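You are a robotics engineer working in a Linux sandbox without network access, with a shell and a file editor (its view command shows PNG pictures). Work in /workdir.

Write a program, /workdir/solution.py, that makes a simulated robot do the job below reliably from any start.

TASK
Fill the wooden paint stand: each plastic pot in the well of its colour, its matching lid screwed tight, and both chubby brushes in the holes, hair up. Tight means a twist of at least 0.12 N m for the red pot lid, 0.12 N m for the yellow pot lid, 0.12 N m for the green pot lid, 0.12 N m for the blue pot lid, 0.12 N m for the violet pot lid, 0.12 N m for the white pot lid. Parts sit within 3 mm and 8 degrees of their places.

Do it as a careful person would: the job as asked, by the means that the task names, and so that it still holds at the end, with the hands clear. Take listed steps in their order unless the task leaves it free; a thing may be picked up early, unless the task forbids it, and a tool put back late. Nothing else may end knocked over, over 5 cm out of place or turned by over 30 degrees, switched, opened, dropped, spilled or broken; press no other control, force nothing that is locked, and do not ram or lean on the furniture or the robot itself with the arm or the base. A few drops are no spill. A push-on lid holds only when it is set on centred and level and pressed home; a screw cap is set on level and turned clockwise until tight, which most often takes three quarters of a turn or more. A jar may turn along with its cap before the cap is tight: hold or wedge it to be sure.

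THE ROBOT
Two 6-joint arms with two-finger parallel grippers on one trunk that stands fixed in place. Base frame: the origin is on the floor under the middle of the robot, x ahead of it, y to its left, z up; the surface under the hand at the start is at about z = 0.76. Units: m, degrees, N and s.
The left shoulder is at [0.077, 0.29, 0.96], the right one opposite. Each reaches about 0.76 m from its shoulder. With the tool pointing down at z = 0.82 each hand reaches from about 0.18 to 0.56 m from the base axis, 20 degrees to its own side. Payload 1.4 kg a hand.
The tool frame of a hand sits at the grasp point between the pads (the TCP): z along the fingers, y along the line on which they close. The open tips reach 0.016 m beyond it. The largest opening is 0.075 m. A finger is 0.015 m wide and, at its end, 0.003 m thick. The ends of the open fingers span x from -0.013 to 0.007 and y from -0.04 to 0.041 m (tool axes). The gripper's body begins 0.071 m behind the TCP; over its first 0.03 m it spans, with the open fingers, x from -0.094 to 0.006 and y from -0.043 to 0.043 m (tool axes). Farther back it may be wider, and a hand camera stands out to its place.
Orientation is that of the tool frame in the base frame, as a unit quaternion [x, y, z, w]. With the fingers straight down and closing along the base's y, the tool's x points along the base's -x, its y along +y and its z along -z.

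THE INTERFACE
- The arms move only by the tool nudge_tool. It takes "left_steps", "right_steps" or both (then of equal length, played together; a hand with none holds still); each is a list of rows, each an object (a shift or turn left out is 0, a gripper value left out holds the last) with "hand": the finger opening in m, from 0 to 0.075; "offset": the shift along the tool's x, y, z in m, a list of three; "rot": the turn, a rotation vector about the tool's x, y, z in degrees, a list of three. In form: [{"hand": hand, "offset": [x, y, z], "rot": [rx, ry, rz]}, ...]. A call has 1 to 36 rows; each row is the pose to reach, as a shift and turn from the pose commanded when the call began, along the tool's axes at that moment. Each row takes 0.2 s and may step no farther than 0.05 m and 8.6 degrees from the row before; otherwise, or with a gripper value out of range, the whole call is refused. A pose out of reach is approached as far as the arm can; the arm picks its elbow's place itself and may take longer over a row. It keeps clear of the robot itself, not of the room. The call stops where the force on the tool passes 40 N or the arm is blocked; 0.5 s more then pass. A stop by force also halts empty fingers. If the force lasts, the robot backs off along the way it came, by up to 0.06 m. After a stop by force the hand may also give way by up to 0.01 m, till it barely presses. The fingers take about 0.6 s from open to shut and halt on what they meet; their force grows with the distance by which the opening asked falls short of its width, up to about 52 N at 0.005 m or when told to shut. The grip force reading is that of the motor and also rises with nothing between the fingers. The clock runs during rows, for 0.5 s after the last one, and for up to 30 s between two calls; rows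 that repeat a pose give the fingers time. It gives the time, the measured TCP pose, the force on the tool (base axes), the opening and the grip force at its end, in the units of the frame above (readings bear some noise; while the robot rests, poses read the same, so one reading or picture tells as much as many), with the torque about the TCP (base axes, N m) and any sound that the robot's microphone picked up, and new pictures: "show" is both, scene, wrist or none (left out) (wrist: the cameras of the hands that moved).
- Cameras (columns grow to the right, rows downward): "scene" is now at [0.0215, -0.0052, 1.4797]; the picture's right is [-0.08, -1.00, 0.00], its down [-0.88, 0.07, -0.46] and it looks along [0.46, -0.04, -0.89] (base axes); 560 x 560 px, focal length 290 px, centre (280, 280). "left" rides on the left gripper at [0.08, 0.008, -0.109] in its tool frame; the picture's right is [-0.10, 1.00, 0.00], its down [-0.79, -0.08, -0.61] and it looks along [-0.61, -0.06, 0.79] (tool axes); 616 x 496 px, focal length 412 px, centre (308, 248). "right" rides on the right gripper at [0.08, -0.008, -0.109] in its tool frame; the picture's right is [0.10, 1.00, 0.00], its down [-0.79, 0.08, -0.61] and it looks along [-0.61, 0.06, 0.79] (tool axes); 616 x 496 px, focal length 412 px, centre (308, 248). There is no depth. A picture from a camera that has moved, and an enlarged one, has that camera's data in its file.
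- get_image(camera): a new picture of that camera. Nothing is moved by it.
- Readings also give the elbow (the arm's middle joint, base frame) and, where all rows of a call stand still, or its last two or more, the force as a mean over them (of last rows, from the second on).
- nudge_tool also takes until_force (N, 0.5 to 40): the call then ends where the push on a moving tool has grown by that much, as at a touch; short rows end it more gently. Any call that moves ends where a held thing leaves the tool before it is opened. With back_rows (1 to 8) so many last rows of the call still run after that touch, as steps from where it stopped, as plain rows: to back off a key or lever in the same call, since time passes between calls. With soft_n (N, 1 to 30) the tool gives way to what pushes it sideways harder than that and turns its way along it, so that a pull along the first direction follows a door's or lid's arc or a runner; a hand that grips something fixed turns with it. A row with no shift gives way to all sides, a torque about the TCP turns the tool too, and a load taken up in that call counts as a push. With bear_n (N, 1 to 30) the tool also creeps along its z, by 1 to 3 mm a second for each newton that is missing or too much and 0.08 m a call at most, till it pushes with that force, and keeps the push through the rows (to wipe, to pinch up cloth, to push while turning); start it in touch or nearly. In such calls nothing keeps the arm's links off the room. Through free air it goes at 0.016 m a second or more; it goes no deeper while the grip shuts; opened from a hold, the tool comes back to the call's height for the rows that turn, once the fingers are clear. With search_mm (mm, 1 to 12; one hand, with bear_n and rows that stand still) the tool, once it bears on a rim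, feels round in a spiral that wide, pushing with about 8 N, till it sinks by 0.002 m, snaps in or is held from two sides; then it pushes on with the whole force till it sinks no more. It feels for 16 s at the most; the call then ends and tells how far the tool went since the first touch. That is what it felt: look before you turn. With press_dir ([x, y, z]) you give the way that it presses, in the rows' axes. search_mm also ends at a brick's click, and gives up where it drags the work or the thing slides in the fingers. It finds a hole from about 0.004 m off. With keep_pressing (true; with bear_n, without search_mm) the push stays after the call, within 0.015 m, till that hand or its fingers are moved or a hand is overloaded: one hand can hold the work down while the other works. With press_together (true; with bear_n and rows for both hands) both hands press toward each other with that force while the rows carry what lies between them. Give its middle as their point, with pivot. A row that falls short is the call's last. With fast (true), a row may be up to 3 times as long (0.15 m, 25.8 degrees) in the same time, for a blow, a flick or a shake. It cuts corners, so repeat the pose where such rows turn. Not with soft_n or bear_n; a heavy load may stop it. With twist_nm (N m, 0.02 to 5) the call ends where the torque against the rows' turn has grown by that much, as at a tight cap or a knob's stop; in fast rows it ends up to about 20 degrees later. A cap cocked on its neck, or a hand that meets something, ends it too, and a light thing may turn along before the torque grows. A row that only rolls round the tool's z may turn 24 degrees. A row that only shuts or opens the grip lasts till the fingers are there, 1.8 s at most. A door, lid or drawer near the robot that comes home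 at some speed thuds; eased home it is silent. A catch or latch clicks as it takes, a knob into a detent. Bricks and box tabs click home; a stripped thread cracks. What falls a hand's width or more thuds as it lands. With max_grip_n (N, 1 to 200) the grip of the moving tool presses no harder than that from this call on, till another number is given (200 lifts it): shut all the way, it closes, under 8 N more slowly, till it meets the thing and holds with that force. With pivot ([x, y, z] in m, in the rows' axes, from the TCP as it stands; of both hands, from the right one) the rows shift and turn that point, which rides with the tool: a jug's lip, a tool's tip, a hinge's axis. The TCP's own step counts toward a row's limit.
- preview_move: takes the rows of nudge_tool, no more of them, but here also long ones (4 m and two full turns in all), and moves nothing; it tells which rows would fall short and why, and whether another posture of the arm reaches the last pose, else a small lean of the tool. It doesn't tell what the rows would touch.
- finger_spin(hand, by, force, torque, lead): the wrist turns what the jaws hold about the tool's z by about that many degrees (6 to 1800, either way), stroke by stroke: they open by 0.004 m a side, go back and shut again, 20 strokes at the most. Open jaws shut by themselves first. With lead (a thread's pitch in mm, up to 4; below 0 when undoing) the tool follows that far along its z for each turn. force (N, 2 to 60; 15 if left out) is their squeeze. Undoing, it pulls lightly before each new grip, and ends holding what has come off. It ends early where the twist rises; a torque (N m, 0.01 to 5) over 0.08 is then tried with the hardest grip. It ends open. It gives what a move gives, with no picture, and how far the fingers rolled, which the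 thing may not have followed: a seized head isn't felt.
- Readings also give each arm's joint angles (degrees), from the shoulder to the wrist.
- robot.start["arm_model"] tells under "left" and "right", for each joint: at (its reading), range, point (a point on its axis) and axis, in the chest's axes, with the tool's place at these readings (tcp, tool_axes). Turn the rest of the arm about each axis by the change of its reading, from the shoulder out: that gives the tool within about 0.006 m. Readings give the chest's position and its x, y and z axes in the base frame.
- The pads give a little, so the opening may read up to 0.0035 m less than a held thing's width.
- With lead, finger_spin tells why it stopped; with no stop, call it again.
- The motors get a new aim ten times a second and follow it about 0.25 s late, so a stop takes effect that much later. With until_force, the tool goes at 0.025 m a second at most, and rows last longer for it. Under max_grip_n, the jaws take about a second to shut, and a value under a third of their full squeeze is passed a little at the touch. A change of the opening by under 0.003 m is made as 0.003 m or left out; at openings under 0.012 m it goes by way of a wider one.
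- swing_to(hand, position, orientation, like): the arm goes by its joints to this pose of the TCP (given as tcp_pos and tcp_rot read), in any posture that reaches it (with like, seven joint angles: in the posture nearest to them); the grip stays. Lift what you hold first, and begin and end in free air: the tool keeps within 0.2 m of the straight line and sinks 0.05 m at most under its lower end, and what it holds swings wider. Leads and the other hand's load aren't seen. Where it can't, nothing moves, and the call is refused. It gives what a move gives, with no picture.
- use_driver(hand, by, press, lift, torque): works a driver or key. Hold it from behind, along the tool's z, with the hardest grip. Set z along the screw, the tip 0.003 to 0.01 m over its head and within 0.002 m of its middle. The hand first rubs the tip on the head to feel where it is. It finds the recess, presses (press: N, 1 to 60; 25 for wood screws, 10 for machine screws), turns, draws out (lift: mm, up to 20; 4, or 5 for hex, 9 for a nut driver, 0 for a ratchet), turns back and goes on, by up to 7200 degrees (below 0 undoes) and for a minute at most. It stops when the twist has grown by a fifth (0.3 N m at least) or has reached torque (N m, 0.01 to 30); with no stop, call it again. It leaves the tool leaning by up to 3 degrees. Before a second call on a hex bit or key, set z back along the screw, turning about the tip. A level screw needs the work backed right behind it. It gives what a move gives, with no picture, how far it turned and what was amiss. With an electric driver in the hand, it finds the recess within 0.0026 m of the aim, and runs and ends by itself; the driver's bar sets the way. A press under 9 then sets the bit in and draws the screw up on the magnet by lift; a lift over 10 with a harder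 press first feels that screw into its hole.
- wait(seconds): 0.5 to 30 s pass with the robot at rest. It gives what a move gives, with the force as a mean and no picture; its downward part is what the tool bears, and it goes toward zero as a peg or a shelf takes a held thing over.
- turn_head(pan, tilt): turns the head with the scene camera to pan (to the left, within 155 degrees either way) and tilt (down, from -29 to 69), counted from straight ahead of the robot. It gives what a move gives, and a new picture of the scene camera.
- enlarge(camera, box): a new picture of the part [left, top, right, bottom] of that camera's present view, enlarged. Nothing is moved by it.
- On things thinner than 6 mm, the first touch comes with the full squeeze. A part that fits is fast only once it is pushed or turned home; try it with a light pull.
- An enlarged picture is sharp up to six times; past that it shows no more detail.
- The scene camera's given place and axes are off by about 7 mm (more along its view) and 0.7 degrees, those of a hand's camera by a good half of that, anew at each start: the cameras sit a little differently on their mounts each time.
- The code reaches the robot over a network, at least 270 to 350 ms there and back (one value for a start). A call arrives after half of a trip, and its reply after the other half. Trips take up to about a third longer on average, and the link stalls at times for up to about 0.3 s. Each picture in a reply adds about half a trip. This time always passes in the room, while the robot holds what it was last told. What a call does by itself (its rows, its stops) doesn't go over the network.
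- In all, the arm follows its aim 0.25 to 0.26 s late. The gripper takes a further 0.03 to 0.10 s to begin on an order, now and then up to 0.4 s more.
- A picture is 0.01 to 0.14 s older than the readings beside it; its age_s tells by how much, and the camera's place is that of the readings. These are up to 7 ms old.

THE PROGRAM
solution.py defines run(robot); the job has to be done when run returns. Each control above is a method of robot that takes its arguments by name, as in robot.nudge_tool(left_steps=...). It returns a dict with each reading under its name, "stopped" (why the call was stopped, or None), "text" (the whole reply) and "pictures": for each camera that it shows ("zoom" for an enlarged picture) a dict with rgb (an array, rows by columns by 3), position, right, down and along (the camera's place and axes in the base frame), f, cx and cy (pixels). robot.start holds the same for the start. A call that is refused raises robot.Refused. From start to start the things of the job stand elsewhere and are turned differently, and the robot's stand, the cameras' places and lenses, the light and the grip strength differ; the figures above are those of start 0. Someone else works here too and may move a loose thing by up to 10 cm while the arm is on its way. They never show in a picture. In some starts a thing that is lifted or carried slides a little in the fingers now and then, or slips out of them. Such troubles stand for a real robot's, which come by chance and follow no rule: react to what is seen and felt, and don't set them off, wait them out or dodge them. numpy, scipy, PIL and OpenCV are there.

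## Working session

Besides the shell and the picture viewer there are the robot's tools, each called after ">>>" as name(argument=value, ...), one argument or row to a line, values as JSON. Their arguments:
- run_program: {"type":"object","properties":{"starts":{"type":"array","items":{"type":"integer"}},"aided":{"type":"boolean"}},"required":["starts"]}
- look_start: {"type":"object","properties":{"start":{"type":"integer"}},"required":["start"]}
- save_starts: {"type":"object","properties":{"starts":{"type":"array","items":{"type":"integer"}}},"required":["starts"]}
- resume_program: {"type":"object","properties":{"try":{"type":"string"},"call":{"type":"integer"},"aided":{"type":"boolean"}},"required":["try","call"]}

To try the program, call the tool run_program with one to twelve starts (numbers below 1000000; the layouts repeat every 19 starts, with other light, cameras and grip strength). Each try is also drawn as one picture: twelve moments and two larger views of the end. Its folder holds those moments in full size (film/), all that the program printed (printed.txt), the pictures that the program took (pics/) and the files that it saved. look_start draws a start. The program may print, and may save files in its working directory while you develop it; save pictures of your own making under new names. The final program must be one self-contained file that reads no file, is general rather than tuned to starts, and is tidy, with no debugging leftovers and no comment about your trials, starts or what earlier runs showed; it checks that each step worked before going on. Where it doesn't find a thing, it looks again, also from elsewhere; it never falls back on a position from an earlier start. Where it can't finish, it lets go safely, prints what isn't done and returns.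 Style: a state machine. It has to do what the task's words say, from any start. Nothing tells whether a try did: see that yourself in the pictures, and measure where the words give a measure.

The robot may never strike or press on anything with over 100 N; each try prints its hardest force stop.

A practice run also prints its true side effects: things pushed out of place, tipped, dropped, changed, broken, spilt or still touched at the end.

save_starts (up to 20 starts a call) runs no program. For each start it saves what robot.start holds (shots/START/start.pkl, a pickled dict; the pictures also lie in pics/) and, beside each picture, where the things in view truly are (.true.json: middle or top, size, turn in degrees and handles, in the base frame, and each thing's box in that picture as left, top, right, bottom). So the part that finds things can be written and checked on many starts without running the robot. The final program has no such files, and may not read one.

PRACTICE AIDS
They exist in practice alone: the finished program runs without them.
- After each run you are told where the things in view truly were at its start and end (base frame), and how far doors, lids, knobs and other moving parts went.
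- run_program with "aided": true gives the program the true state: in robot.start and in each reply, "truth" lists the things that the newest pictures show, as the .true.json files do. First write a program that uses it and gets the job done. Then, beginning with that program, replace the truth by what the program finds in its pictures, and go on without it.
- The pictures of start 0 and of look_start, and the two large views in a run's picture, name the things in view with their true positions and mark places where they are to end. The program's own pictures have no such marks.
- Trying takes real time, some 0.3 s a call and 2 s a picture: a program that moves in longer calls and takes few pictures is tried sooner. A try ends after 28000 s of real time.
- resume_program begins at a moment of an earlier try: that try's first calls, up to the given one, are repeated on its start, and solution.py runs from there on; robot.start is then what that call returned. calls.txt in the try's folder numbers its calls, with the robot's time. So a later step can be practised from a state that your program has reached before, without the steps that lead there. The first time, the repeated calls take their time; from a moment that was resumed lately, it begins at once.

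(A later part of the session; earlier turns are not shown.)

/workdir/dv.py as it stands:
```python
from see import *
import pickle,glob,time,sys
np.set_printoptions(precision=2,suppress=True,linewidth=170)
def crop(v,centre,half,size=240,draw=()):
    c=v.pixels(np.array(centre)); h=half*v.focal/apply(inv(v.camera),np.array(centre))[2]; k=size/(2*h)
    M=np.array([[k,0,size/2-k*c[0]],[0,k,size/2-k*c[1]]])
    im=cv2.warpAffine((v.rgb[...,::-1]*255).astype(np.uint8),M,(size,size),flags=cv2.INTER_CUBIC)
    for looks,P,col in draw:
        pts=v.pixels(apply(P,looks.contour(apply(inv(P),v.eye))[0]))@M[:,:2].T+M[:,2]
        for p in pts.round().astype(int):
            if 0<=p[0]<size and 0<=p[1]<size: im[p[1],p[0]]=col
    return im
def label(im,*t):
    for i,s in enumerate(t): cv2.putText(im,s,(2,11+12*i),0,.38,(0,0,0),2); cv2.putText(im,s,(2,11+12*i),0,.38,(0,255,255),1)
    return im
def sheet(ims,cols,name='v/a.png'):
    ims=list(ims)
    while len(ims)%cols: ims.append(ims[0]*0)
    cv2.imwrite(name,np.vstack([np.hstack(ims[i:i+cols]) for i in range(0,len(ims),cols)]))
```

```bash
cd /workdir; grep -n -v "held\|INSERT\|SEATED\|INSPECT\|anchor\|twists\|stops so far" runs/049_start110/log.txt | awk '/violet/{f=1} f' | cut -c1-190 | head -90
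```

```text
78:#482 stage_pot violet t=920 real=652
79:  #487 rest violet pot 1  [398.  279.7 788.9] m0.88 err [-1.4  0.4  1.9] tilt 0/0
80:  #490 rest violet pot 2  [397.2 281.2 789.5] m0.86 err [-2.1  2.   2.5] tilt 0/0
81:  #497 take left violet pot grip [-0.6  0.   4.9] lean 0/-0.0 w 34.7
84:  #509 down left [286.2 -37.6 779. ]
85:#509 set_lid violet t=972 real=673
86:  #516 rest violet lid 1  [ 302.2 -294.   772.4] m0.94 err [ 0.9 -2.3  0.4] tilt 23/20
87:  #519 rest violet lid 2  [ 302.5 -295.3  772.6] m0.90 err [ 1.2 -3.5  0.6] tilt 23/20
88:  #526 take right violet lid grip [-1.1 -0.  10.9] lean 15/-0.0 w 35.5
91:  #534 rest violet pot 1  [284.3 -38.6 779.2] m0.83 err [-1.  -0.9  0.2] tilt 0/0
92:  #549 LAG right cmd [260.9 -48.1 801.2] read [277.4 -31.5 833. ] deg [ 0.3 -6.  -0. ] q [ 51.   22.4 111.5  34.2   0.6   2.6]
93:  #550 LAG right cmd [261.  -48.2 817.2] read [276.6 -32.1 834. ] deg [ 0.2 -5.8 -0. ] q [ 51.   22.3 111.4  34.6   0.5   2.6]
94:  #551 LAG right cmd [260.6 -48.6 811.4] read [277.3 -32.3 833.3] deg [ 0.3 -6.  -0. ] q [ 50.9  22.4 111.5  34.3   0.5   2.5]
95:  #552 LAG right cmd [257.5 -51.2 805. ] read [276.8 -31.7 833.1] deg [ 0.2 -6.8  0. ] q [ 50.9  22.6 111.2  34.6   0.3   2.7]
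96:  #553 LAG right cmd [254.4 -54.6 798.1] read [276.2 -31.3 832.3] deg [ 0.1 -7.7 -0.2] q [ 51.   22.7 111.3  34.5   0.3   2.5]
97:  #554 LAG right cmd [254.2 -54.6 779.9] read [276.1 -31.4 828.3] deg [ 0.1 -7.5 -0. ] q [ 51.   23.3 111.4  34.    0.3   2.7]
98:  #555 LAG right cmd [253.3 -55.4 768.3] read [275.8 -31.9 826.1] deg [ 0.1 -7.8 -0. ] q [ 51.   23.5 111.8  33.4   0.3   2.7]
99:  #565 LAG right cmd [274.2 -32.7 783.4] read [275.9 -31.5 830.8] deg [-0.  -1.3 -0. ] q [ 51.1  23.2 111.   34.8   0.5   2.9]
100:  #566 LAG right cmd [273.5 -33.1 771.6] read [277.6 -29.3 827.5] deg [-0.  -2.  -0.1] q [ 51.1  23.6 111.2  33.6   0.5   2.8]
102:#587 screw_lid violet t=1102 real=733
103:trouble: the violet lid is not on its pot
104:#591 recover violet t=1110 real=736
105:#591 survey violet t=1110 real=736
106:  lost []
107:#596 stage_pot violet t=1119 real=751
108:  #601 rest violet pot 1  [248.7 -81.7 781.9] m0.78 err [ 0.4 -2.   3.9] tilt 90/90
109:  #604 rest violet pot 2  [247.9 -83.2 781.5] m0.76 err [-0.4 -3.4  3.5] tilt 90/90
110:  #611 take right violet pot grip [-8.3 -0.   8.8] lean -97/0.0 w 34.4
114:  #630 LAG left cmd [349.   10.1 870.9] read [361.6  15.3 882.8] deg [-2.1  2.   0.3] q [-35.8  13.6 119.4  21.5  33.2  99.8]
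115:  #631 LAG left cmd [349.   10.1 870.9] read [362.4  10.8 884.3] deg [-2.6  1.8  1.4] q [-36.1  13.7 119.3  20.6  33.3 100.1]
116:trouble: the left hand, 0 mm open, does not hold the violet pot
117:#631 recover violet t=1201 real=796
118:#633 survey violet t=1205 real=797
119:  lost ['violet lid']
120:#641 seek violet t=1226 real=826
121:#649 stage_pot violet t=1226 real=841
124:  #665 LAG left cmd [410.6 -25.  871. ] read [420.8 -17.2 885.5] deg [-1.3  1.6 -0.1] q [-34.6  27.   99.5  29.4  33.7 101.6]
125:  #666 LAG left cmd [410.6 -25.  871. ] read [423.8 -21.5 887.5] deg [-2.4  1.8  0.9] q [-34.8  27.   99.7  27.7  33.6 101.6]
126:trouble: the left hand, 0 mm open, does not hold the violet pot
127:#666 recover violet t=1281 real=880
128:#668 survey violet t=1285 real=882
129:  lost ['violet lid']
130:#676 put_aside yellow t=1306 real=899
131:#683 survey yellow t=1327 real=908
132:  lost ['violet lid']
133:#688 stage_pot yellow t=1335 real=916
134:  #692 rest yellow pot 1  [308.9 382.1 784.2] m0.70 err [-6.4 -0.1 -2.8] tilt 9/0
135:  #695 rest yellow pot 2  [312.7 383.3 788.1] m0.82 err [-2.7  1.1  1.1] tilt 0/0
136:  #702 take left yellow pot grip [-2.   0.   4.2] lean 0/0.0 w 34.7
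138:  #706 DROP yellow pot at [313.  382.3 840.9] axis [0. 0. 1.]
139:trouble: injected drop
140:#709 recover yellow t=1376 real=934
141:#711 survey yellow t=1379 real=935
142:  lost ['violet lid']
143:#715 stage_pot yellow t=1384 real=941
144:  #719 rest yellow pot 1  [309.9 377.3 782.8] m0.75 err [-5.4 -4.  -4.2] tilt 12/0
145:  #722 rest yellow pot 2  [312.4 381.4 790.1] m0.90 err [-3.   0.2  3.1] tilt 0/0
146:  #729 take left yellow pot grip [-0.2  0.   5.9] lean -0/0.0 w 34.7
147:trouble: the left hand, 0 mm open, does not hold the yellow pot
148:#732 recover yellow t=1416 real=955
149:#734 survey yellow t=1421 real=956
150:  lost ['violet lid']
151:#738 stage_pot yellow t=1425 real=964
152:  #742 rest yellow pot 1  [314.4 375.  780.7] m0.60 err [ 3.1 -5.2 -6.3] tilt 0/0
153:  #745 rest yellow pot 2  [309.6 380.5 789.2] m0.83 err [-1.7  0.3  2.2] tilt 0/0
154:  #751 take left yellow pot grip [ 0.5 -0.   6. ] lean -0/0.0 w 34.7
157:  #764 down left [286.6 -97.6 779. ]
158:#764 set_lid yellow t=1473 real=987
159:  #770 rest yellow lid 1  [ 480.1 -452.4  777.6] m0.91 err [ 2.7 -1.7  3.6] tilt 0/0
160:  #773 rest yellow lid 2  [ 480.3 -453.7  775.7] m0.89 err [ 2.9 -2.9  1.7] tilt 0/0
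161:  #780 take right yellow lid grip [ 0.6  0.  12. ] lean 0/-0.0 w 35.7
164:  #788 rest yellow pot 1  [287.4 -96.  779.9] m0.84 err [ 0.1 -1.2  0.9] tilt 0/0
166:#812 screw_lid yellow t=1553 real=1025
168:#857 tighten_lid yellow t=1651 real=1071
171:  #874 take left yellow jar grip [-2.2  0.  16.1] lean -180/-0.0 w 34.4
172:  #874 met at [-59.5  -0.3 978.1] axis [-0. -1.  0.]
175:#907 seat_jar yellow t=1733 real=1130
180:#926 inspect_jar yellow t=1765 real=1150
182:#929 survey yellow t=1774 real=1154
183:  lost ['violet lid']
184:#932 stage_pot blue t=1774 real=1162
185:  #937 rest blue pot 1  [322.1 260.4 787.8] m0.92 err [-2.3  1.2  0.8] tilt 0/0
186:  #940 rest blue pot 2  [322.6 260.6 788.8] m0.89 err [-1.7  1.3  1.8] tilt 0/0
187:  #947 take left blue pot grip [-1.   0.   5.4] lean 0/-0.0 w 34.4
190:  #960 down left [286.6 -97.6 779. ]
191:#960 set_lid blue t=1831 real=1191
192:  #966 rest blue lid 1  [ 322.3 -392.3  774.6] m0.96 err [ 2.  -1.6  0.6] tilt 0/0
193:  #969 rest blue lid 2  [ 322.6 -392.7  775. ] m0.95 err [ 2.2 -1.9  1. ] tilt 0/0
194:  #976 take right blue lid grip [-0.5 -0.  11.6] lean -0/-0.0 w 35.5
197:  #984 rest blue pot 1  [286.8 -96.9 779.6] m0.88 err [-0.5 -1.2  0.6] tilt 0/0
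```

```bash
cd /workdir; sed -n 84,120p runs/049_start110/log.txt | cut -c1-200; sed -n 530,592p runs/049_start110/calls.txt | cut -c1-100 | awk '{printf "%s | ", $0} END {print ""}' | cut -c1-2500; python3 rv.py 049_start110 529 532 534 570-591
```

```text
  #509 down left [286.2 -37.6 779. ]
#509 set_lid violet t=972 real=673
  #516 rest violet lid 1  [ 302.2 -294.   772.4] m0.94 err [ 0.9 -2.3  0.4] tilt 23/20
  #519 rest violet lid 2  [ 302.5 -295.3  772.6] m0.90 err [ 1.2 -3.5  0.6] tilt 23/20
  #526 take right violet lid grip [-1.1 -0.  10.9] lean 15/-0.0 w 35.5
  #529 held right violet lid 1  moved [-2.5 -0.2  2.9] 25.9 deg m0.80 err [ 0.  -2.2  5.8] tilt 6/79
  #532 held right violet lid 1  moved [-0.6  0.   1.1] 0.5 deg m0.78 err [-2.3 -1.6  4. ] tilt 0/83
  #534 rest violet pot 1  [284.3 -38.6 779.2] m0.83 err [-1.  -0.9  0.2] tilt 0/0
  #549 LAG right cmd [260.9 -48.1 801.2] read [277.4 -31.5 833. ] deg [ 0.3 -6.  -0. ] q [ 51.   22.4 111.5  34.2   0.6   2.6]
  #550 LAG right cmd [261.  -48.2 817.2] read [276.6 -32.1 834. ] deg [ 0.2 -5.8 -0. ] q [ 51.   22.3 111.4  34.6   0.5   2.6]
  #551 LAG right cmd [260.6 -48.6 811.4] read [277.3 -32.3 833.3] deg [ 0.3 -6.  -0. ] q [ 50.9  22.4 111.5  34.3   0.5   2.5]
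  #552 LAG right cmd [257.5 -51.2 805. ] read [276.8 -31.7 833.1] deg [ 0.2 -6.8  0. ] q [ 50.9  22.6 111.2  34.6   0.3   2.7]
  #553 LAG right cmd [254.4 -54.6 798.1] read [276.2 -31.3 832.3] deg [ 0.1 -7.7 -0.2] q [ 51.   22.7 111.3  34.5   0.3   2.5]
  #554 LAG right cmd [254.2 -54.6 779.9] read [276.1 -31.4 828.3] deg [ 0.1 -7.5 -0. ] q [ 51.   23.3 111.4  34.    0.3   2.7]
  #555 LAG right cmd [253.3 -55.4 768.3] read [275.8 -31.9 826.1] deg [ 0.1 -7.8 -0. ] q [ 51.   23.5 111.8  33.4   0.3   2.7]
  #565 LAG right cmd [274.2 -32.7 783.4] read [275.9 -31.5 830.8] deg [-0.  -1.3 -0. ] q [ 51.1  23.2 111.   34.8   0.5   2.9]
  #566 LAG right cmd [273.5 -33.1 771.6] read [277.6 -29.3 827.5] deg [-0.  -2.  -0.1] q [ 51.1  23.6 111.2  33.6   0.5   2.8]
  #585 INSERT right violet lid True [ -4.4  -5.5 -18.7] tilt 1.2 grip [-4.2 -0.1 14.8] lean -10/-0.2 w 35.5 pecks 3
#587 screw_lid violet t=1102 real=733
trouble: the violet lid is not on its pot
#591 recover violet t=1110 real=736
#591 survey violet t=1110 real=736
  lost []
#596 stage_pot violet t=1119 real=751
  #601 rest violet pot 1  [248.7 -81.7 781.9] m0.78 err [ 0.4 -2.   3.9] tilt 90/90
  #604 rest violet pot 2  [247.9 -83.2 781.5] m0.76 err [-0.4 -3.4  3.5] tilt 90/90
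  #611 take right violet pot grip [-8.3 -0.   8.8] lean -97/0.0 w 34.4
  #614 held right violet pot 1  moved [-1.1 -0.2  2.7] 0.5 deg m0.77 err [-1.7 -1.7  0.8] tilt 91/91
  #621 held right violet pot 1  moved [-1.6  0.1  2. ] 0.6 deg m0.88 err [-1.3  0.3 -1.2] tilt 150/149
  #624 held right violet pot 2  moved [-1.3  0.3  1.4] 0.0 deg m0.82 err [-1.   0.2 -0.6] tilt 149/149
  #630 LAG left cmd [349.   10.1 870.9] read [361.6  15.3 882.8] deg [-2.1  2.   0.3] q [-35.8  13.6 119.4  21.5  33.2  99.8]
  #631 LAG left cmd [349.   10.1 870.9] read [362.4  10.8 884.3] deg [-2.6  1.8  1.4] q [-36.1  13.7 119.3  20.6  33.3 100.1]
trouble: the left hand, 0 mm open, does not hold the violet pot
#631 recover violet t=1201 real=796
#633 survey violet t=1205 real=797
  lost ['violet lid']
#641 seek violet t=1226 real=826
530 1015.9 s nudge_tool | 531 1017.2 s wait | 532 1017.6 s enlarge | 533 1019.2 s wait | 534 1019.6 s enlarge | 535 1021.6 s nudge_tool | 536 1022.9 s nudge_tool | 537 1024.2 s nudge_tool | 538 1025.4 s nudge_tool | 539 1026.8 s nudge_tool | 540 1028.1 s nudge_tool | 541 1029.1 s nudge_tool | 542 1030.8 s nudge_tool | 543 1032.0 s nudge_tool | 544 1033.3 s nudge_tool | 545 1034.3 s nudge_tool | 546 1036.0 s nudge_tool | 547 1037.3 s nudge_tool | 548 1038.5 s nudge_tool | 549 1039.6 s nudge_tool | 550 1041.2 s nudge_tool | 551 1042.5 s nudge_tool | 552 1043.7 s nudge_tool | 553 1044.7 s nudge_tool | 554 1047.1 s nudge_tool | 555 1049.6 s nudge_tool | 556 1053.6 s nudge_tool | 557 1054.8 s nudge_tool | 558 1056.3 s nudge_tool | 559 1057.5 s nudge_tool | 560 1058.5 s nudge_tool | 561 1060.1 s nudge_tool | 562 1061.3 s nudge_tool | 563 1062.5 s nudge_tool | 564 1063.6 s nudge_tool | 565 1066.0 s nudge_tool | 566 1068.5 s nudge_tool | 567 1072.2 s nudge_tool | 568 1073.4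 s nudge_tool | 569 1074.6 s nudge_tool | 570 1075.8 s nudge_tool | 571 1077.5 s nudge_tool | 572 1078.8 s nudge_tool | 573 1080.0 s nudge_tool | 574 1081.1 s nudge_tool | 575 1082.7 s nudge_tool | 576 1084.0 s nudge_tool | 577 1085.2 s nudge_tool | 578 1086.2 s nudge_tool | 579 1087.9 s nudge_tool | 580 1089.4 s nudge_tool | 581 1090.6 s nudge_tool | 582 1091.7 s nudge_tool | 583 1094.1 s nudge_tool | 584 1096.5 s nudge_tool | 585 1097.8 s nudge_tool | 586 1099.2 s nudge_tool | 587 1101.5 s nudge_tool | 588 1102.8 s nudge_tool | 589 1108.2 s nudge_tool | 590 1109.6 s wait | 591 1109.9 s enlarge | 592 1116.0 s nudge_tool | 
```

View /workdir/v/a.png

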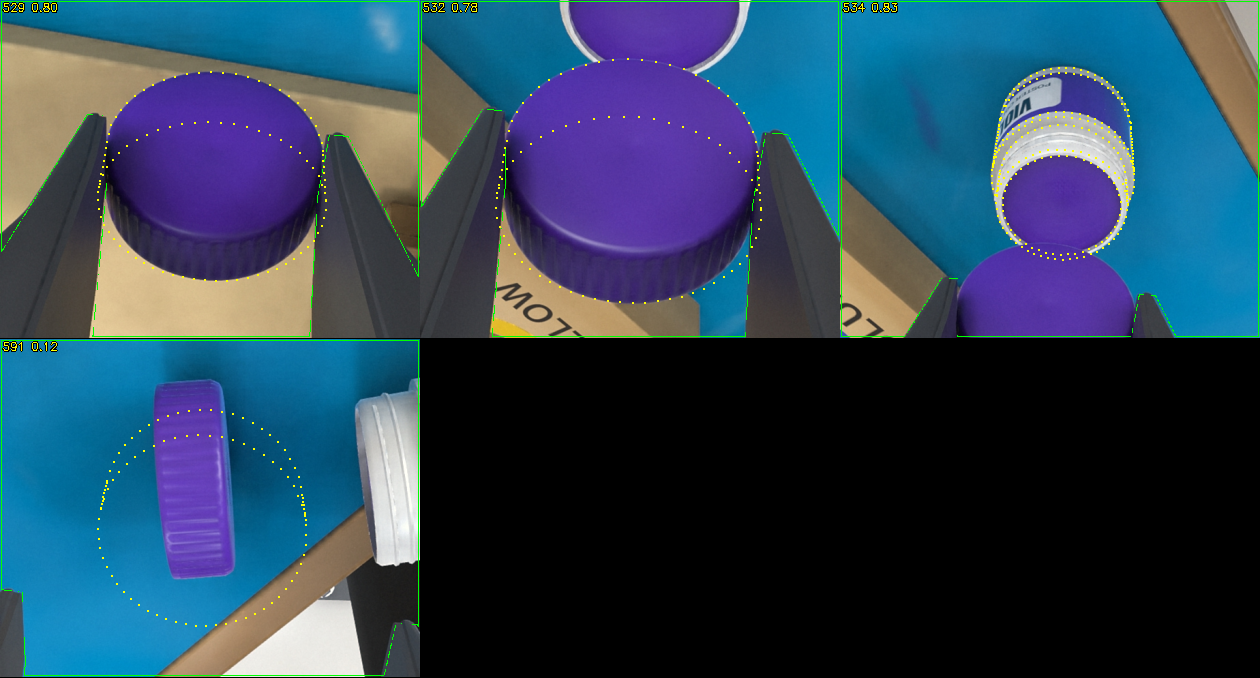

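```bash
cd /workdir; awk '/^#1[2-9][0-9][0-9] /{f=1} f' runs/049_start110/log.txt | grep -v "INSERT\|SEATED\|INSPECT\|anchor\|twists\|stops so far\|brush\|recover\|survey" | cut -c1-170 | tail -42
```

```text
#1589 seek violet t=3041 real=1940
#1597 stage_pot violet t=3041 real=1947
#1597 set_lid violet t=3041 real=1947
  #1602 rest violet lid 1 WEAK [621.2 -78.2 771.5] m0.49 err [293.8   4.6  -6.5] tilt 19/90
  #1605 rest violet lid 1  [641.2 -57.1 769.9] m0.62 err [313.9  25.6  -8.1] tilt 173/90
  #1605 take right violet lid False
  #1609 rest violet lid 1 WEAK [641.2 -57.1 769.9] m0.50 err [313.9  25.6  -8.1] tilt 173/90
  #1613 rest violet lid 1 WEAK [641.2 -57.1 769.9] m0.50 err [313.9  25.6  -8.1] tilt 173/90
trouble: the violet lid is not seen where it should be
  lost []
#1618 stage_pot violet t=3095 real=2050
#1618 set_lid violet t=3095 real=2050
  #1622 rest violet lid 1 WEAK [ 586.9 -122.5  770.7] m0.48 err [259.6 -39.7  -7.3] tilt 17/90
  #1626 rest violet lid 1  [ 593.6 -121.7  773.4] m0.56 err [266.3 -38.9  -4.6] tilt 24/90
  #1630 LAG right cmd [ 577.3 -113.9  789.7] read [ 583.  -110.3  804.4] deg [-0.9 -0.9  0.7] q [21.  69.8 35.  58.5 12.9 38. ]
  #1631 LAG right cmd [ 578.  -115.9  776.1] read [ 585.7 -109.3  802.7] deg [-1.7 -1.4  0.8] q [20.9 70.2 34.7 57.8 12.4 37.6]
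  #1632 LAG right cmd [ 577.2 -119.   761.9] read [ 587.2 -109.   802.2] deg [-2.6 -1.9  0.7] q [20.8 70.6 34.1 57.8 12.2 37.5]
  #1633 LAG right cmd [ 577.2 -119.   761.9] read [ 587.  -110.1  787.6] deg [-2.7 -1.5  0.8] q [20.6 71.2 36.2 55.4 11.9 37.4]
trouble: the right hand, 0 mm open, does not hold the violet lid
  #1634 LAG right cmd [ 577.2 -119.   761.9] read [ 587.4 -112.1  786.9] deg [-2.  -1.8  0.7] q [20.7 71.3 36.1 55.5 12.6 37.4]
  lost ['violet lid']
#1640 seek violet t=3139 real=2164
  #1662 LAG left cmd [ 143.4  556.7 1000. ] read [ 148.5  556.7 1015.8] deg [-2.2 -1.3  0.9] q [69.8  8.8 86.7 83.2 -2.2 -1.3]
  #1663 LAG left cmd [ 143.4  556.7 1000. ] read [ 148.1  556.9 1015.9] deg [-2.1 -1.4  0.8] q [70.   8.8 86.8 83.2 -2.1 -1.2]
#1667 stage_pot violet t=3191 real=2205
  #1671 rest violet pot 1  [286.3 -43.9 779.5] m0.83 err [-1.  -1.1  0.5] tilt 0/0
  #1674 rest violet pot 2  [286.9 -44.4 779.5] m0.80 err [-0.4 -1.6  0.5] tilt 0/0
  #1681 take right violet pot grip [-0.4 -0.   5. ] lean -0/0.0 w 34.7
  #1684 held right violet pot 1  moved [-0.6 -0.2  0.6] 1.3 deg m0.87 err [-0.5 -1.5 -0.2] tilt 2/1
  #1687 held right violet pot 1  moved [-0.  0.  0.] 0.0 deg m0.89 err [-1.9  0.  -0.1] tilt 1/2
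  #1693 down right [285.9  12.4 779. ]
#1693 set_lid violet t=3235 real=2229
  #1696 LAG left cmd [ 143.4  556.7 1000. ] read [ 147.8  557.8 1016.1] deg [-2.1 -1.4  0.6] q [70.1  8.9 86.5 83.2 -2.1 -1.2]
  #1700 rest violet lid 1 WEAK [330.6 -81.  774.3] m0.25 err [ 3.2  1.8 -3.7] tilt 30/90
  #1704 rest violet lid 1  [324.9 -87.3 772.9] m0.76 err [-2.4 -4.6 -5.1] tilt 23/90
  #1704 take left violet lid False
  #1708 rest violet lid 1 WEAK [324.9 -87.3 772.9] m0.26 err [-2.4 -4.6 -5.1] tilt 23/90
  #1711 rest violet lid 1 WEAK [324.9 -87.3 772.9] m0.29 err [-2.4 -4.6 -5.1] tilt 23/90
trouble: the violet lid is not seen where it should be
  lost ['violet lid']
not done: violet
END #1716 t=3299 real=2265 done 7 troubles 12
```

```bash
cd /workdir; awk '/stage_pot white/{f=1} f' runs/049_start100/log.txt | grep -v "twists\|stops so far\|recover" | cut -c1-190 | head -64 | tail -40
```

```text
  #1374 rest white pot 1  [461.1 337.6 780.5] m0.79 err [2.5 0.6 1.5] tilt 0/0
  #1377 rest white pot 2  [462.4 338.  783.4] m0.85 err [3.9 1.  4.4] tilt 0/0
  #1384 take left white pot grip [-0.4 -0.   5.5] lean -0/0.0 w 34.7
  #1387 held left white pot 1  moved [-1.4  0.2  0.9] 0.9 deg m0.91 err [2.7 2.3 3.1] tilt 1/0
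  #1391 held left white pot 1  moved [-0.1 -0.   0.2] 0.1 deg m0.93 err [-1.2  0.2 -0.1] tilt 0/1
  #1397 down left [257.  -40.2 779. ]
#1397 set_lid white t=2651 real=1628
  #1404 rest white lid 1  [ 239.8 -493.7  777.4] m0.90 err [-1.7 -2.6  3.4] tilt 0/0
  #1407 rest white lid 2  [ 239.5 -493.1  776.1] m0.90 err [-2.1 -2.1  2.1] tilt 0/0
  #1414 take right white lid grip [-0.7  0.  12.5] lean -0/-0.0 w 35.9
  #1417 held right white lid 1  moved [ 0.   0.1 -0. ] 0.7 deg m0.93 err [-2.2 -0.7  2. ] tilt 1/0
  #1421 held right white lid 1  moved [-0.1  0.   0.3] 1.0 deg m0.87 err [-0.7  2.2 -0.8] tilt 1/2
  #1423 rest white pot 1  [257.1 -37.7 779.8] m0.95 err [-0.5  2.3  0.8] tilt 0/0
  #1438 INSERT right white lid True [ 0.   1.4 -1.4] tilt 0.7 grip [-0.8  0.1 12.8] lean 0/-0.3 w 35.9 pecks 1
#1440 screw_lid white t=2726 real=1669
  #1488 held right white jar 1  moved [ 1.1  0.1 -0.3] 1.3 deg m0.93 err [ 0.3  2.  -0.6] tilt 1/1
#1488 tighten_lid white t=2824 real=1720
  #1495 held right white jar 1  moved [-3.8  1.9 -1.4] 3.2 deg m0.79 err [-2.3 -0.2  1.1] tilt 91/89
  #1499 held right white jar 2  moved [-2.2 -0.  -4.4] 0.7 deg m0.64 err [ 0.1 -3.3  1.3] tilt 89/89
  #1506 take left white jar grip [-0.   0.  15.3] lean 180/-0.0 w 34.3
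  #1506 met at [ -0.2   2.1 940.6] axis [-0. -1.  0.]
  #1544 held right white jar 1  moved [-0.3 -0.   0.5] 0.3 deg m0.63 err [ 1.5  2.  -0.2] tilt 90/90
#1544 seat_jar white t=2917 real=1790
  #1548 held right white jar 1  moved [ 0.1 -0.1 -0.1] 0.6 deg m0.85 err [-0.   1.  -1.4] tilt 0/1
  #1550 anchor [-0.2 -0.5  0. ] [-0.1  0.1 -0.2]
  #1564 INSERT right white jar True [ 0.7 -0.1 -1.9] tilt 0.4 grip [ 0.9 -0.  25.5] lean 2/0.5 w 35.4 pecks 1
  SEATED white jar off [ 0.3 -1.2  0. ] tilt 0
#1567 inspect_jar white t=2954 real=1818
  INSPECT white jar 0.77 [-1.6  0.3 -0.1] tilt 2.8
#1570 survey white t=2962 real=1823
  lost []
#1573 plant_brush chubby brush t=2962 real=1827
  #1577 rest chubby brush 1  [356.5 100.6 782.2] m0.73 err [-0.  -3.4 -1.8] tilt 90/90
  #1580 rest chubby brush 2  [356.  104.7 784.7] m0.78 err [-0.5  0.7  0.7] tilt 90/90
  #1587 take left chubby brush grip [41.6 -0.  10.6] lean -82/-0.0 w 10.3
  #1589 DROP chubby brush at [354.  107.2 852. ] axis [ 1.  0. -0.]
trouble: injected drop
#1594 survey chubby brush t=3003 real=1846
  lost []
#1599 plant_brush chubby brush t=3010 real=1855
```

```bash
cd /workdir; awk '/^#1599 /{f=1} f' runs/049_start100/log.txt | grep -v "twists\|stops so far\|recover" | cut -c1-190 | head -50; for s in 101 103 104; do echo == $s; awk '/DROP chubby/{f=1} f' runs/049_start$s/log.txt | grep -v "twists\|stops so far\|recover\|survey\|lost \[\]" | cut -c1-150 | head -16; done
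```

```text
#1599 plant_brush chubby brush t=3010 real=1855
  #1603 rest chubby brush 1  [353.5 105.6 784.6] m0.80 err [-1.  -0.4  0.6] tilt 91/90
  #1606 rest chubby brush 2  [353.9 107.  785. ] m0.78 err [-0.7  1.   1. ] tilt 90/90
  #1613 take left chubby brush grip [40.9  0.  11.8] lean -82/-0.0 w 10.1
  #1622 anchor [-0.4 -0.7 -0.7] [ 0.2  0.  -0.1]
  #1626 anchor [-2.3  1.4  0.6] [ 0.2  0.2 -0. ]
  #1628 held left chubby brush 2  moved [1.  2.1 1.8] 0.5 deg m0.82 err [ 0.   0.5 -0.8] tilt 0/1
  #1640 LAG left cmd [ 394.4 -191.5  867.3] read [ 403.5 -198.8  908.6] deg [-0.5 -6.5 -1.3] q [-60.3  42.2 105.8 -51.4 -19.3  -4.6]
  #1641 LAG left cmd [ 394.3 -191.4  867.2] read [ 403.4 -203.3  908.7] deg [ 0.2 -7.  -2. ] q [-60.4  42.9 105.1 -51.9 -18.7  -5.1]
  #1647 LAG left cmd [ 396.5 -192.1  866.7] read [ 405.8 -199.3  907.9] deg [-0.5 -6.5 -1.2] q [-60.2  42.6 105.3 -51.1 -19.2  -4.5]
  #1648 LAG left cmd [ 396.5 -192.   866.6] read [ 408.8 -202.9  908.1] deg [-0.4 -7.2 -1.7] q [-60.   43.5 104.2 -51.6 -19.1  -4.7]
  #1654 LAG left cmd [ 391.3 -189.9  867.1] read [ 401.6 -196.8  907.6] deg [-0.8 -6.6 -0.9] q [-60.4  41.9 106.6 -51.6 -19.3  -4.1]
  #1655 LAG left cmd [ 391.3 -189.9  867. ] read [ 404.6 -199.   908.1] deg [-0.7 -7.1 -1.8] q [-60.2  42.5 105.8 -52.  -19.1  -4.8]
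  #1672 LAG left cmd [ 395.8 -190.4  866.5] read [ 405.9 -197.8  907.4] deg [-0.5 -6.7 -1.1] q [-60.   42.5 105.8 -51.7 -18.8  -4.1]
  #1673 LAG left cmd [ 395.8 -190.4  866.3] read [ 409.3 -201.8  907.6] deg [-0.6 -6.9 -1.9] q [-59.9  43.4 104.3 -51.2 -18.8  -4.9]
  #1689 LAG left cmd [ 393.3 -192.7  869.4] read [ 402.4 -200.   906.6] deg [-0.6 -6.  -1. ] q [-60.5  42.4 105.6 -51.  -19.2  -4.4]
  #1690 LAG left cmd [ 393.3 -192.6  869.2] read [ 403.4 -201.7  904.7] deg [-0.2 -6.3 -1.7] q [-60.3  43.1 105.3 -51.5 -18.6  -5.1]
  #1710 INSERT left chubby brush False [ 1.2  1.4 39.2] tilt 0.4 grip [41.9  2.1 13.6] lean -83/0.2 w 10.1 pecks 7
  #1714 anchor [-1.4 -0.2 -0.2] [ 0.3  0.  -0.2]
  #1718 anchor [ 1.  -1.  -0.6] [ 0.2  0.1 -0.1]
  #1720 held left chubby brush 2  moved [ -2.8  -1.3 -22.5] 33.3 deg m0.80 err [-1.1  0.5 -2.3] tilt 33/33
trouble: the left arm stopped in row 2 (left hand): the force on the tool passed its limit at 40 N (the readings are from after the stop); the commanded pose is now the measured one
#1725 survey chubby brush t=3267 real=2025
  lost []
#1730 plant_brush chubby brush t=3278 real=2035
  #1738 held left chubby brush 1  moved [-0.6  1.7 -3.5] 0.4 deg m0.81 err [2.2 1.5 1.4] tilt 61/61
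  #1741 held left chubby brush 2  moved [-0.1 -1.  -2.7] 0.5 deg m0.59 err [ 0.2  2.1 -0.7] tilt 60/61
  #1748 take right chubby brush grip [0.3 0.  5.7] lean 60/-0.0 w 10.8
  #1748 met at [-58.1   2.4 868.1] axis [-0.7 -0.5  0.5]
  #1762 anchor [-0.9  0.3 -0.5] [-0.  -0.1 -0.2]
  #1765 anchor [ 0.3  0.3 -0.7] [-0.1  0.   0.1]
  #1767 held right chubby brush 2  moved [-0.8 -1.2  1. ] 0.4 deg m0.94 err [-1.2  0.3 -1.5] tilt 0/0
  #1777 INSERT right chubby brush True [ 0.4 -0.9 -1. ] tilt 1.6 grip [-0.5 -1.2  6.7] lean 60/0.4 w 10.8 pecks 1
  SEATED chubby brush off [0.7 0.3 1. ] tilt 0
#1781 inspect_brush chubby brush t=3405 real=2114
  #1784 anchor [-3.2  1.4  0.4] [0.2 0.3 0.1]
  #1788 anchor [-1.3  1.1 -0.3] [0.  0.1 0. ]
  INSPECT chubby brush 0.88 [ 0.3  0.7 -0.7] tilt 0.3
#1790 survey chubby brush t=3430 real=2124
  lost []
#1793 plant_brush chubby brush t=3430 real=2127
  #1798 rest chubby brush 1  [ 302.2 -290.3  784.8] m0.63 err [-2.4 -0.3  0.8] tilt 91/90
  #1802 rest chubby brush 2  [ 301.8 -290.9  784.2] m0.72 err [-2.8 -0.9  0.2] tilt 90/90
  #1809 take right chubby brush grip [-18.  -0.  -3.] lean -67/0.0 w 10.8
  #1818 anchor [ 0.6  0.4 -0.7] [-0.1 -0.1  0.1]
  #1822 anchor [ 0.8  0.2 -0.8] [ 0. -0.  0.]
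  #1824 held right chubby brush 2  moved [0.2 1.  0.4] 0.4 deg m0.90 err [-0.6  1.  -1.8] tilt 0/0
  #1834 INSERT right chubby brush True [ 1.6  0.7 -1.3] tilt 1.9 grip [-17.8   1.   -2.6] lean -67/-0.4 w 10.8 pecks 1
  SEATED chubby brush off [ 0.7 -0.2  1. ] tilt 0
#1838 inspect_brush chubby brush t=3525 real=2180
== 101
  #1688 DROP chubby brush at [455.1   1.1 900.3] axis [ 0.7 -0.5  0.5]
  #1689 SAYS nudge_tool heard: thud
trouble: injected drop
  lost ['chubby brush']
#1697 seek chubby brush t=3066 real=1950
#1718 plant_brush chubby brush t=3124 real=1999
  #1722 rest chubby brush 1 WEAK [589.8  78.3 786.5] m0.20 err [ 82.  317.3   2.5] tilt 92/90
  #1725 rest chubby brush 1 WEAK [589.8  78.3 786.5] m0.37 err [ 82.  317.3   2.5] tilt 92/90
trouble: the chubby brush is not seen where it should be
  lost ['chubby brush']
#1730 seek chubby brush t=3149 real=2019
#1742 plant_brush chubby brush t=3194 real=2070
  #1750 rest chubby brush 1 WEAK [ 379.2 -150.1  784.3] m0.22 err [-128.6   88.9    0.3] tilt 90/90
  #1754 rest chubby brush 1 WEAK [ 379.2 -150.1  784.3] m0.20 err [-128.6   88.9    0.3] tilt 90/90
trouble: the chubby brush is not seen where it should be
  lost ['chubby brush']
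== 103
  #1343 DROP chubby brush at [392.4 142.  851.5] axis [ 1.   0.1 -0. ]
trouble: injected drop
#1352 plant_brush chubby brush t=2529 real=1578
  #1357 rest chubby brush 1 WEAK [373.2  86.7 785.3] m0.32 err [-12.7  -2.3  19.3] tilt 92/90
  #1361 rest chubby brush 1  [385.4 102.2 780. ] m0.68 err [-0.5 13.2 14. ] tilt 88/90
  #1367 LAG left cmd [352.2  92.5 777. ] read [359.1  98.2 790.4] deg [-0.  -0.6 -0.6] q [-16.2  56.8  80.8  61.5  42.7   4.9]
trouble: the left hand, 0 mm open, does not hold the chubby brush
#1375 plant_brush chubby brush t=2580 real=1608
  #1380 rest chubby brush 1 WEAK [374.5  85.8 788. ] m0.18 err [-11.4  -3.2  22. ] tilt 94/90
  #1384 rest chubby brush 1  [379.8  98.7 780.6] m0.65 err [-6.1  9.7 14.6] tilt 89/90
trouble: the left hand, 0 mm open, does not hold the chubby brush
#1398 plant_brush chubby brush t=2632 real=1637
  #1403 rest chubby brush 1  [ 368.1 -245.1  783.5] m0.58 err [ 2.2 -5.1 -0.5] tilt 91/90
  #1406 rest chubby brush 2  [ 366.1 -243.6  784.3] m0.72 err [ 0.2 -3.6  0.3] tilt 90/90
  #1413 take right chubby brush grip [41.6 -0.   9.9] lean -82/0.0 w 10.1
  #1422 anchor [ 0.3 -0.4 -1.7] [ 0.1 -0.  -0.2]
== 104
```

```bash
cd /workdir; ls runs/049_start100/film runs/049_start100/state_1[5-7]*; python3 rv.py 049_start100 1622 1626 1628 1714 1718 1720
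```

```text
runs/049_start100/state_1544_seat_jar.pkl
runs/049_start100/state_1567_inspect_jar.pkl
runs/049_start100/state_1570_survey.pkl
runs/049_start100/state_1573_plant_brush.pkl
runs/049_start100/state_1592_recover.pkl
runs/049_start100/state_1594_survey.pkl
runs/049_start100/state_1599_plant_brush.pkl
runs/049_start100/state_1725_recover.pkl
runs/049_start100/state_1725_survey.pkl
runs/049_start100/state_1730_plant_brush.pkl
runs/049_start100/state_1781_inspect_brush.pkl
runs/049_start100/state_1790_survey.pkl
runs/049_start100/state_1793_plant_brush.pkl

runs/049_start100/film:
00_0s.png
01_108s.png
02_175s.png
03_360s.png
04_557s.png
05_943s.png
06_1166s.png
07_1593s.png
08_1963s.png
09_2678s.png
10_3131s.png
11_3551s.png
```

View /workdir/v/a.png

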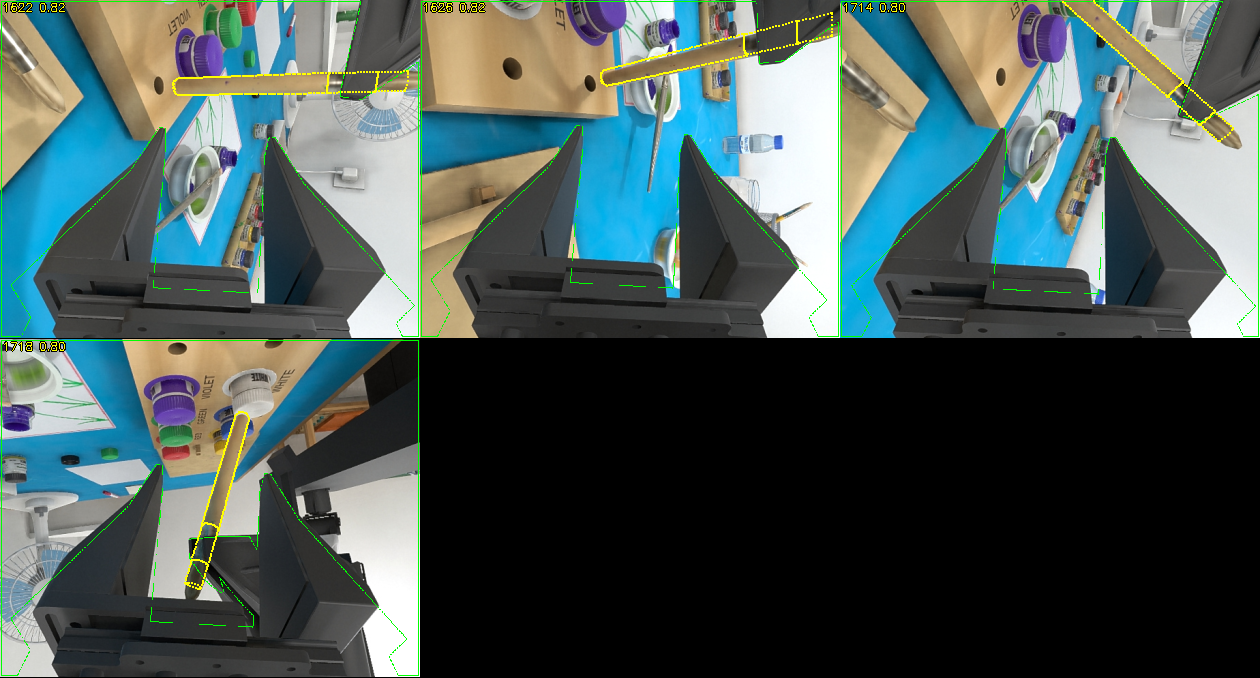

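```bash
cd /workdir; awk '/plant_brush/{f=1} f' runs/049_start104/log.txt | grep -v "twists\|stops so far\|recover\|survey\|lost \[\]" | cut -c1-170 | head -44; echo; grep -A14 "DROP violet\|stage_pot violet" runs/049_start111/log.txt | grep -v "twists\|stops so far\|recover\|survey\|lost \[\]" | cut -c1-150 | head -30
```

```text
#1511 plant_brush chubby brush t=2822 real=1781
  #1516 rest chubby brush 1  [439.4 152.2 785.6] m0.87 err [-3.6  1.6  1.6] tilt 92/90
  #1519 rest chubby brush 2  [439.3 151.1 788.5] m0.85 err [-3.8  0.4  4.5] tilt 90/90
  #1526 take left chubby brush grip [40.8 -0.  16.8] lean -82/-0.0 w 10.1
  #1534 anchor [0.  0.3 1.1] [ 0.5  0.3 -0.1]
  #1538 anchor [-0.7  0.5 -2.6] [ 0.2  0.3 -0.1]
  #1540 held left chubby brush 2  moved [-0.9  0.2  3. ] 0.1 deg m0.85 err [ 1.2  0.7 -1.5] tilt 0/0
  #1546 INSERT left chubby brush True [ 2.1 -1.   0.1] tilt 1.0 grip [39.9  0.2 19.8] lean -82/-0.1 w 10.1 pecks 1
  SEATED chubby brush off [-1.1 -0.4  1. ] tilt 0
#1550 inspect_brush chubby brush t=2912 real=1845
  #1556 anchor [ 0.4 -0.8  0.5] [ 0.4  0.2 -0.2]
  #1560 anchor [ 0.5  0.4 -1. ] [0.1 0.  0.1]
  INSPECT chubby brush 0.92 [-0.3 -0.6 -1.1] tilt 0.0
#1565 plant_brush chubby brush t=2952 real=1863
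  #1570 rest chubby brush 1  [ 468.9 -264.8  783.9] m0.71 err [ 1.8 -2.4 -0.1] tilt 91/90
  #1573 rest chubby brush 2  [ 469.  -264.3  783.7] m0.74 err [ 1.9 -1.9 -0.3] tilt 90/90
  #1580 take right chubby brush grip [42. -0. 13.] lean -83/0.0 w 10.1
  #1590 anchor [-0.2  1.1 -0.3] [ 0.  -0.2  0.2]
  #1593 anchor [-0.9  0.7 -0.3] [-0.  -0.2  0.2]
  #1595 held right chubby brush 2  moved [ 6.7 -1.8  0.8] 0.3 deg m0.88 err [ 1.7 -0.1 -5.1] tilt 1/1
  #1600 anchor [-0.3  0.9 -0.3] [ 0.1 -0.2  0.1]
  #1603 anchor [-0.5  0.9 -0.2] [ 0.  -0.2  0.1]
  #1605 held right chubby brush 2  moved [-2.7 -0.3 -1.2] 0.2 deg m0.88 err [ 1.2 -0.5 -2.1] tilt 0/0
  #1614 LAG right cmd [ 425.1 -161.4  874.1] read [ 429.2 -149.4  911.5] deg [-3.4 -5.9 -4.4] q [  1.8  17.9 147.5 -62.8 -60.5 -15. ]
  #1615 LAG right cmd [ 425.1 -161.5  874. ] read [ 430.9 -148.7  911.5] deg [-4.1 -6.  -5. ] q [  1.7  18.3 146.6 -61.9 -61.3 -15.9]
  #1616 LAG right cmd [ 428.6 -154.5  882.8] read [ 431.4 -146.7  911.7] deg [-2.8 -4.  -4. ] q [  1.8  23.  148.5 -76.4 -60.3  -8.3]
  #1627 LAG right cmd [ 425.  -158.5  875.4] read [ 430.5 -145.8  910.5] deg [-2.8 -5.6 -4.1] q [  2.7  18.  147.5 -62.9 -58.8 -14.3]
  #1628 LAG right cmd [ 428.6 -151.6  884. ] read [ 431.5 -143.4  910.4] deg [-2.7 -3.7 -3.8] q [  2.6  23.  148.5 -76.  -59.2  -8.1]
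  #1647 LAG right cmd [ 423.9 -160.9  873.5] read [ 429.2 -148.1  909.1] deg [-3.4 -5.7 -4.4] q [  2.1  18.3 147.4 -62.7 -60.1 -15.2]
  #1648 LAG right cmd [ 427.5 -154.   882. ] read [ 430.6 -144.   908.5] deg [-3.  -4.1 -4.2] q [  2.3  23.8 148.6 -77.3 -59.9  -8.4]
  #1655 LAG right cmd [ 422.8 -158.8  874.3] read [ 426.7 -146.9  904.9] deg [-2.9 -5.  -3.4] q [  2.7  18.1 148.3 -62.6 -58.4 -14.6]
  #1656 INSERT right chubby brush True [ -2.4  -0.1 -11.2] tilt 0.7 grip [46.1 -2.1 12.6] lean -83/-0.1 w 10.1 pecks 4
  SEATED chubby brush off [-0.1 -1.4  1. ] tilt 1
#1661 inspect_brush chubby brush t=3138 real=1992
  #1664 anchor [ 0.7 -0.6 -0.4] [ 0.3  0.2 -0.2]
  #1667 anchor [ 0.5  1.2 -0.8] [ 0.1 -0.1 -0.1]
  INSPECT chubby brush 0.29 [-1.3 -0.7 -0.6] tilt 0.7
  #1673 anchor [-0.8 -0.3 -1. ] [ 0.2 -0.   0.1]
  #1677 anchor [ 0.1  0.3 -0.6] [-0.  -0.  -0.3]
  INSPECT chubby brush 0.14 [ 0.4 -4.6 -0.5] tilt 3.1
trouble: the chubby brush does not stand upright in its hole
#1682 plant_brush chubby brush t=3190 real=2017
trouble: no hand can get at the chubby brush
#1685 plant_brush chubby brush t=3190 real=2022

#506 stage_pot violet t=1015 real=701
  #511 rest violet pot 1  [337.1 385.  782.6] m0.79 err [-4.8 -0.8  4.6] tilt 90/90
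  #514 rest violet pot 2  [337.  388.7 784. ] m0.80 err [-4.9  2.9  6. ] tilt 90/90
  #521 take left violet pot grip [ 6.6 -0.   9.8] lean 113/-0.0 w 34.6
  #524 held left violet pot 1  moved [ 1.2 -0.5  0.8] 0.6 deg m0.85 err [-5.6  2.8  6.3] tilt 90/90
  #531 held left violet pot 1  moved [-5.3 -1.7  1.4] 6.2 deg m0.56 err [-0.8 -0.4  1.4] tilt 67/60
  #534 held left violet pot 2  moved [-8.9 -3.5  3.1] 1.5 deg m0.77 err [ 1.5 -0.3 -2.9] tilt 60/60
  #541 take right violet pot grip [-0.4  0.   5.7] lean -15/-0.0 w 34.6
  #541 met at [-119.7   30.7  868.4] axis [-0.3 -0.8  0.5]
  #546 held right violet pot 1  moved [-0.9 -0.  -0.1] 0.3 deg m0.60 err [ 0.7  0.2 -2.5] tilt 60/60
  #547 DROP violet pot at [349.2  34.5 852.3] axis [-0.3 -0.8  0.5]
  #549 SAYS wait heard: thud
trouble: injected drop
  lost ['violet pot']
#558 seek violet t=1124 real=759
#587 stage_pot violet t=1180 real=796
  #594 rest violet pot 1 WEAK [648.4  76.9 783.7] m0.51 err [474.5 -13.9 719.7] tilt 23/90
  #597 rest violet pot 1 WEAK [648.4  76.9 783.7] m0.49 err [474.5 -13.9 719.7] tilt 23/90
trouble: the violet pot is not seen where it should be
  lost ['violet pot']
#602 seek violet t=1217 real=821
#631 stage_pot violet t=1275 real=876
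  #638 rest violet pot 1 WEAK [606.4  -0.1 779.3] m0.45 err [432.5 -90.9 715.3] tilt 86/90
  #641 rest violet pot 1 WEAK [606.4  -0.1 779.3] m0.49 err [432.5 -90.9 715.3] tilt 86/90
trouble: the violet pot is not seen where it should be
  lost ['violet pot']
#646 stage_pot yellow t=1315 real=911
  #651 rest yellow pot 1  [405.7 546.9 785.6] m0.76 err [-3.2  5.1  2.6] tilt 15/20
  #654 rest yellow pot 2  [406.  546.5 788.4] m0.85 err [-2.9  4.7  5.4] tilt 18/20
  #661 take left yellow pot grip [-1.5 -0.   5. ] lean -15/-0.0 w 34.6
```

```bash
cd /workdir; python3 rv.py 049_start104 1600 1603 1664 1667 1673 1677;  sed -n 1655,1670p runs/049_start104/calls.txt | tr '\n' '|'; grep -n "#165[5-9]\|#166[0-9]" runs/049_start104/log.txt | cut -c1-200; ls runs/049_start104/pics | grep "^16[56]"
```

```text
1655 3130.8 s nudge_tool|1656 3132.6 s nudge_tool|1657 3133.8 s nudge_tool|1658 3134.9 s nudge_tool|1659 3136.3 s nudge_tool|1660 3138.3 s nudge_tool|1661 3138.6 s get_image|1662 3144.0 s nudge_tool|1663 3145.3 s wait|1664 3145.7 s enlarge|1665 3150.3 s nudge_tool|1666 3151.7 s wait|1667 3152.0 s enlarge|1668 3158.0 s nudge_tool|1669 3159.8 s nudge_tool|1670 3165.7 s nudge_tool|315:  #1655 LAG right cmd [ 422.8 -158.8  874.3] read [ 426.7 -146.9  904.9] deg [-2.9 -5.  -3.4] q [  2.7  18.1 148.3 -62.6 -58.4 -14.6]
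316:  #1656 INSERT right chubby brush True [ -2.4  -0.1 -11.2] tilt 0.7 grip [46.1 -2.1 12.6] lean -83/-0.1 w 10.1 pecks 4
318:#1661 inspect_brush chubby brush t=3138 real=1992
319:  #1664 anchor [ 0.7 -0.6 -0.4] [ 0.3  0.2 -0.2]
320:  #1667 anchor [ 0.5  1.2 -0.8] [ 0.1 -0.1 -0.1]
1660_zoom.json
1660_zoom.png
1663_zoom.json
1663_zoom.png
```

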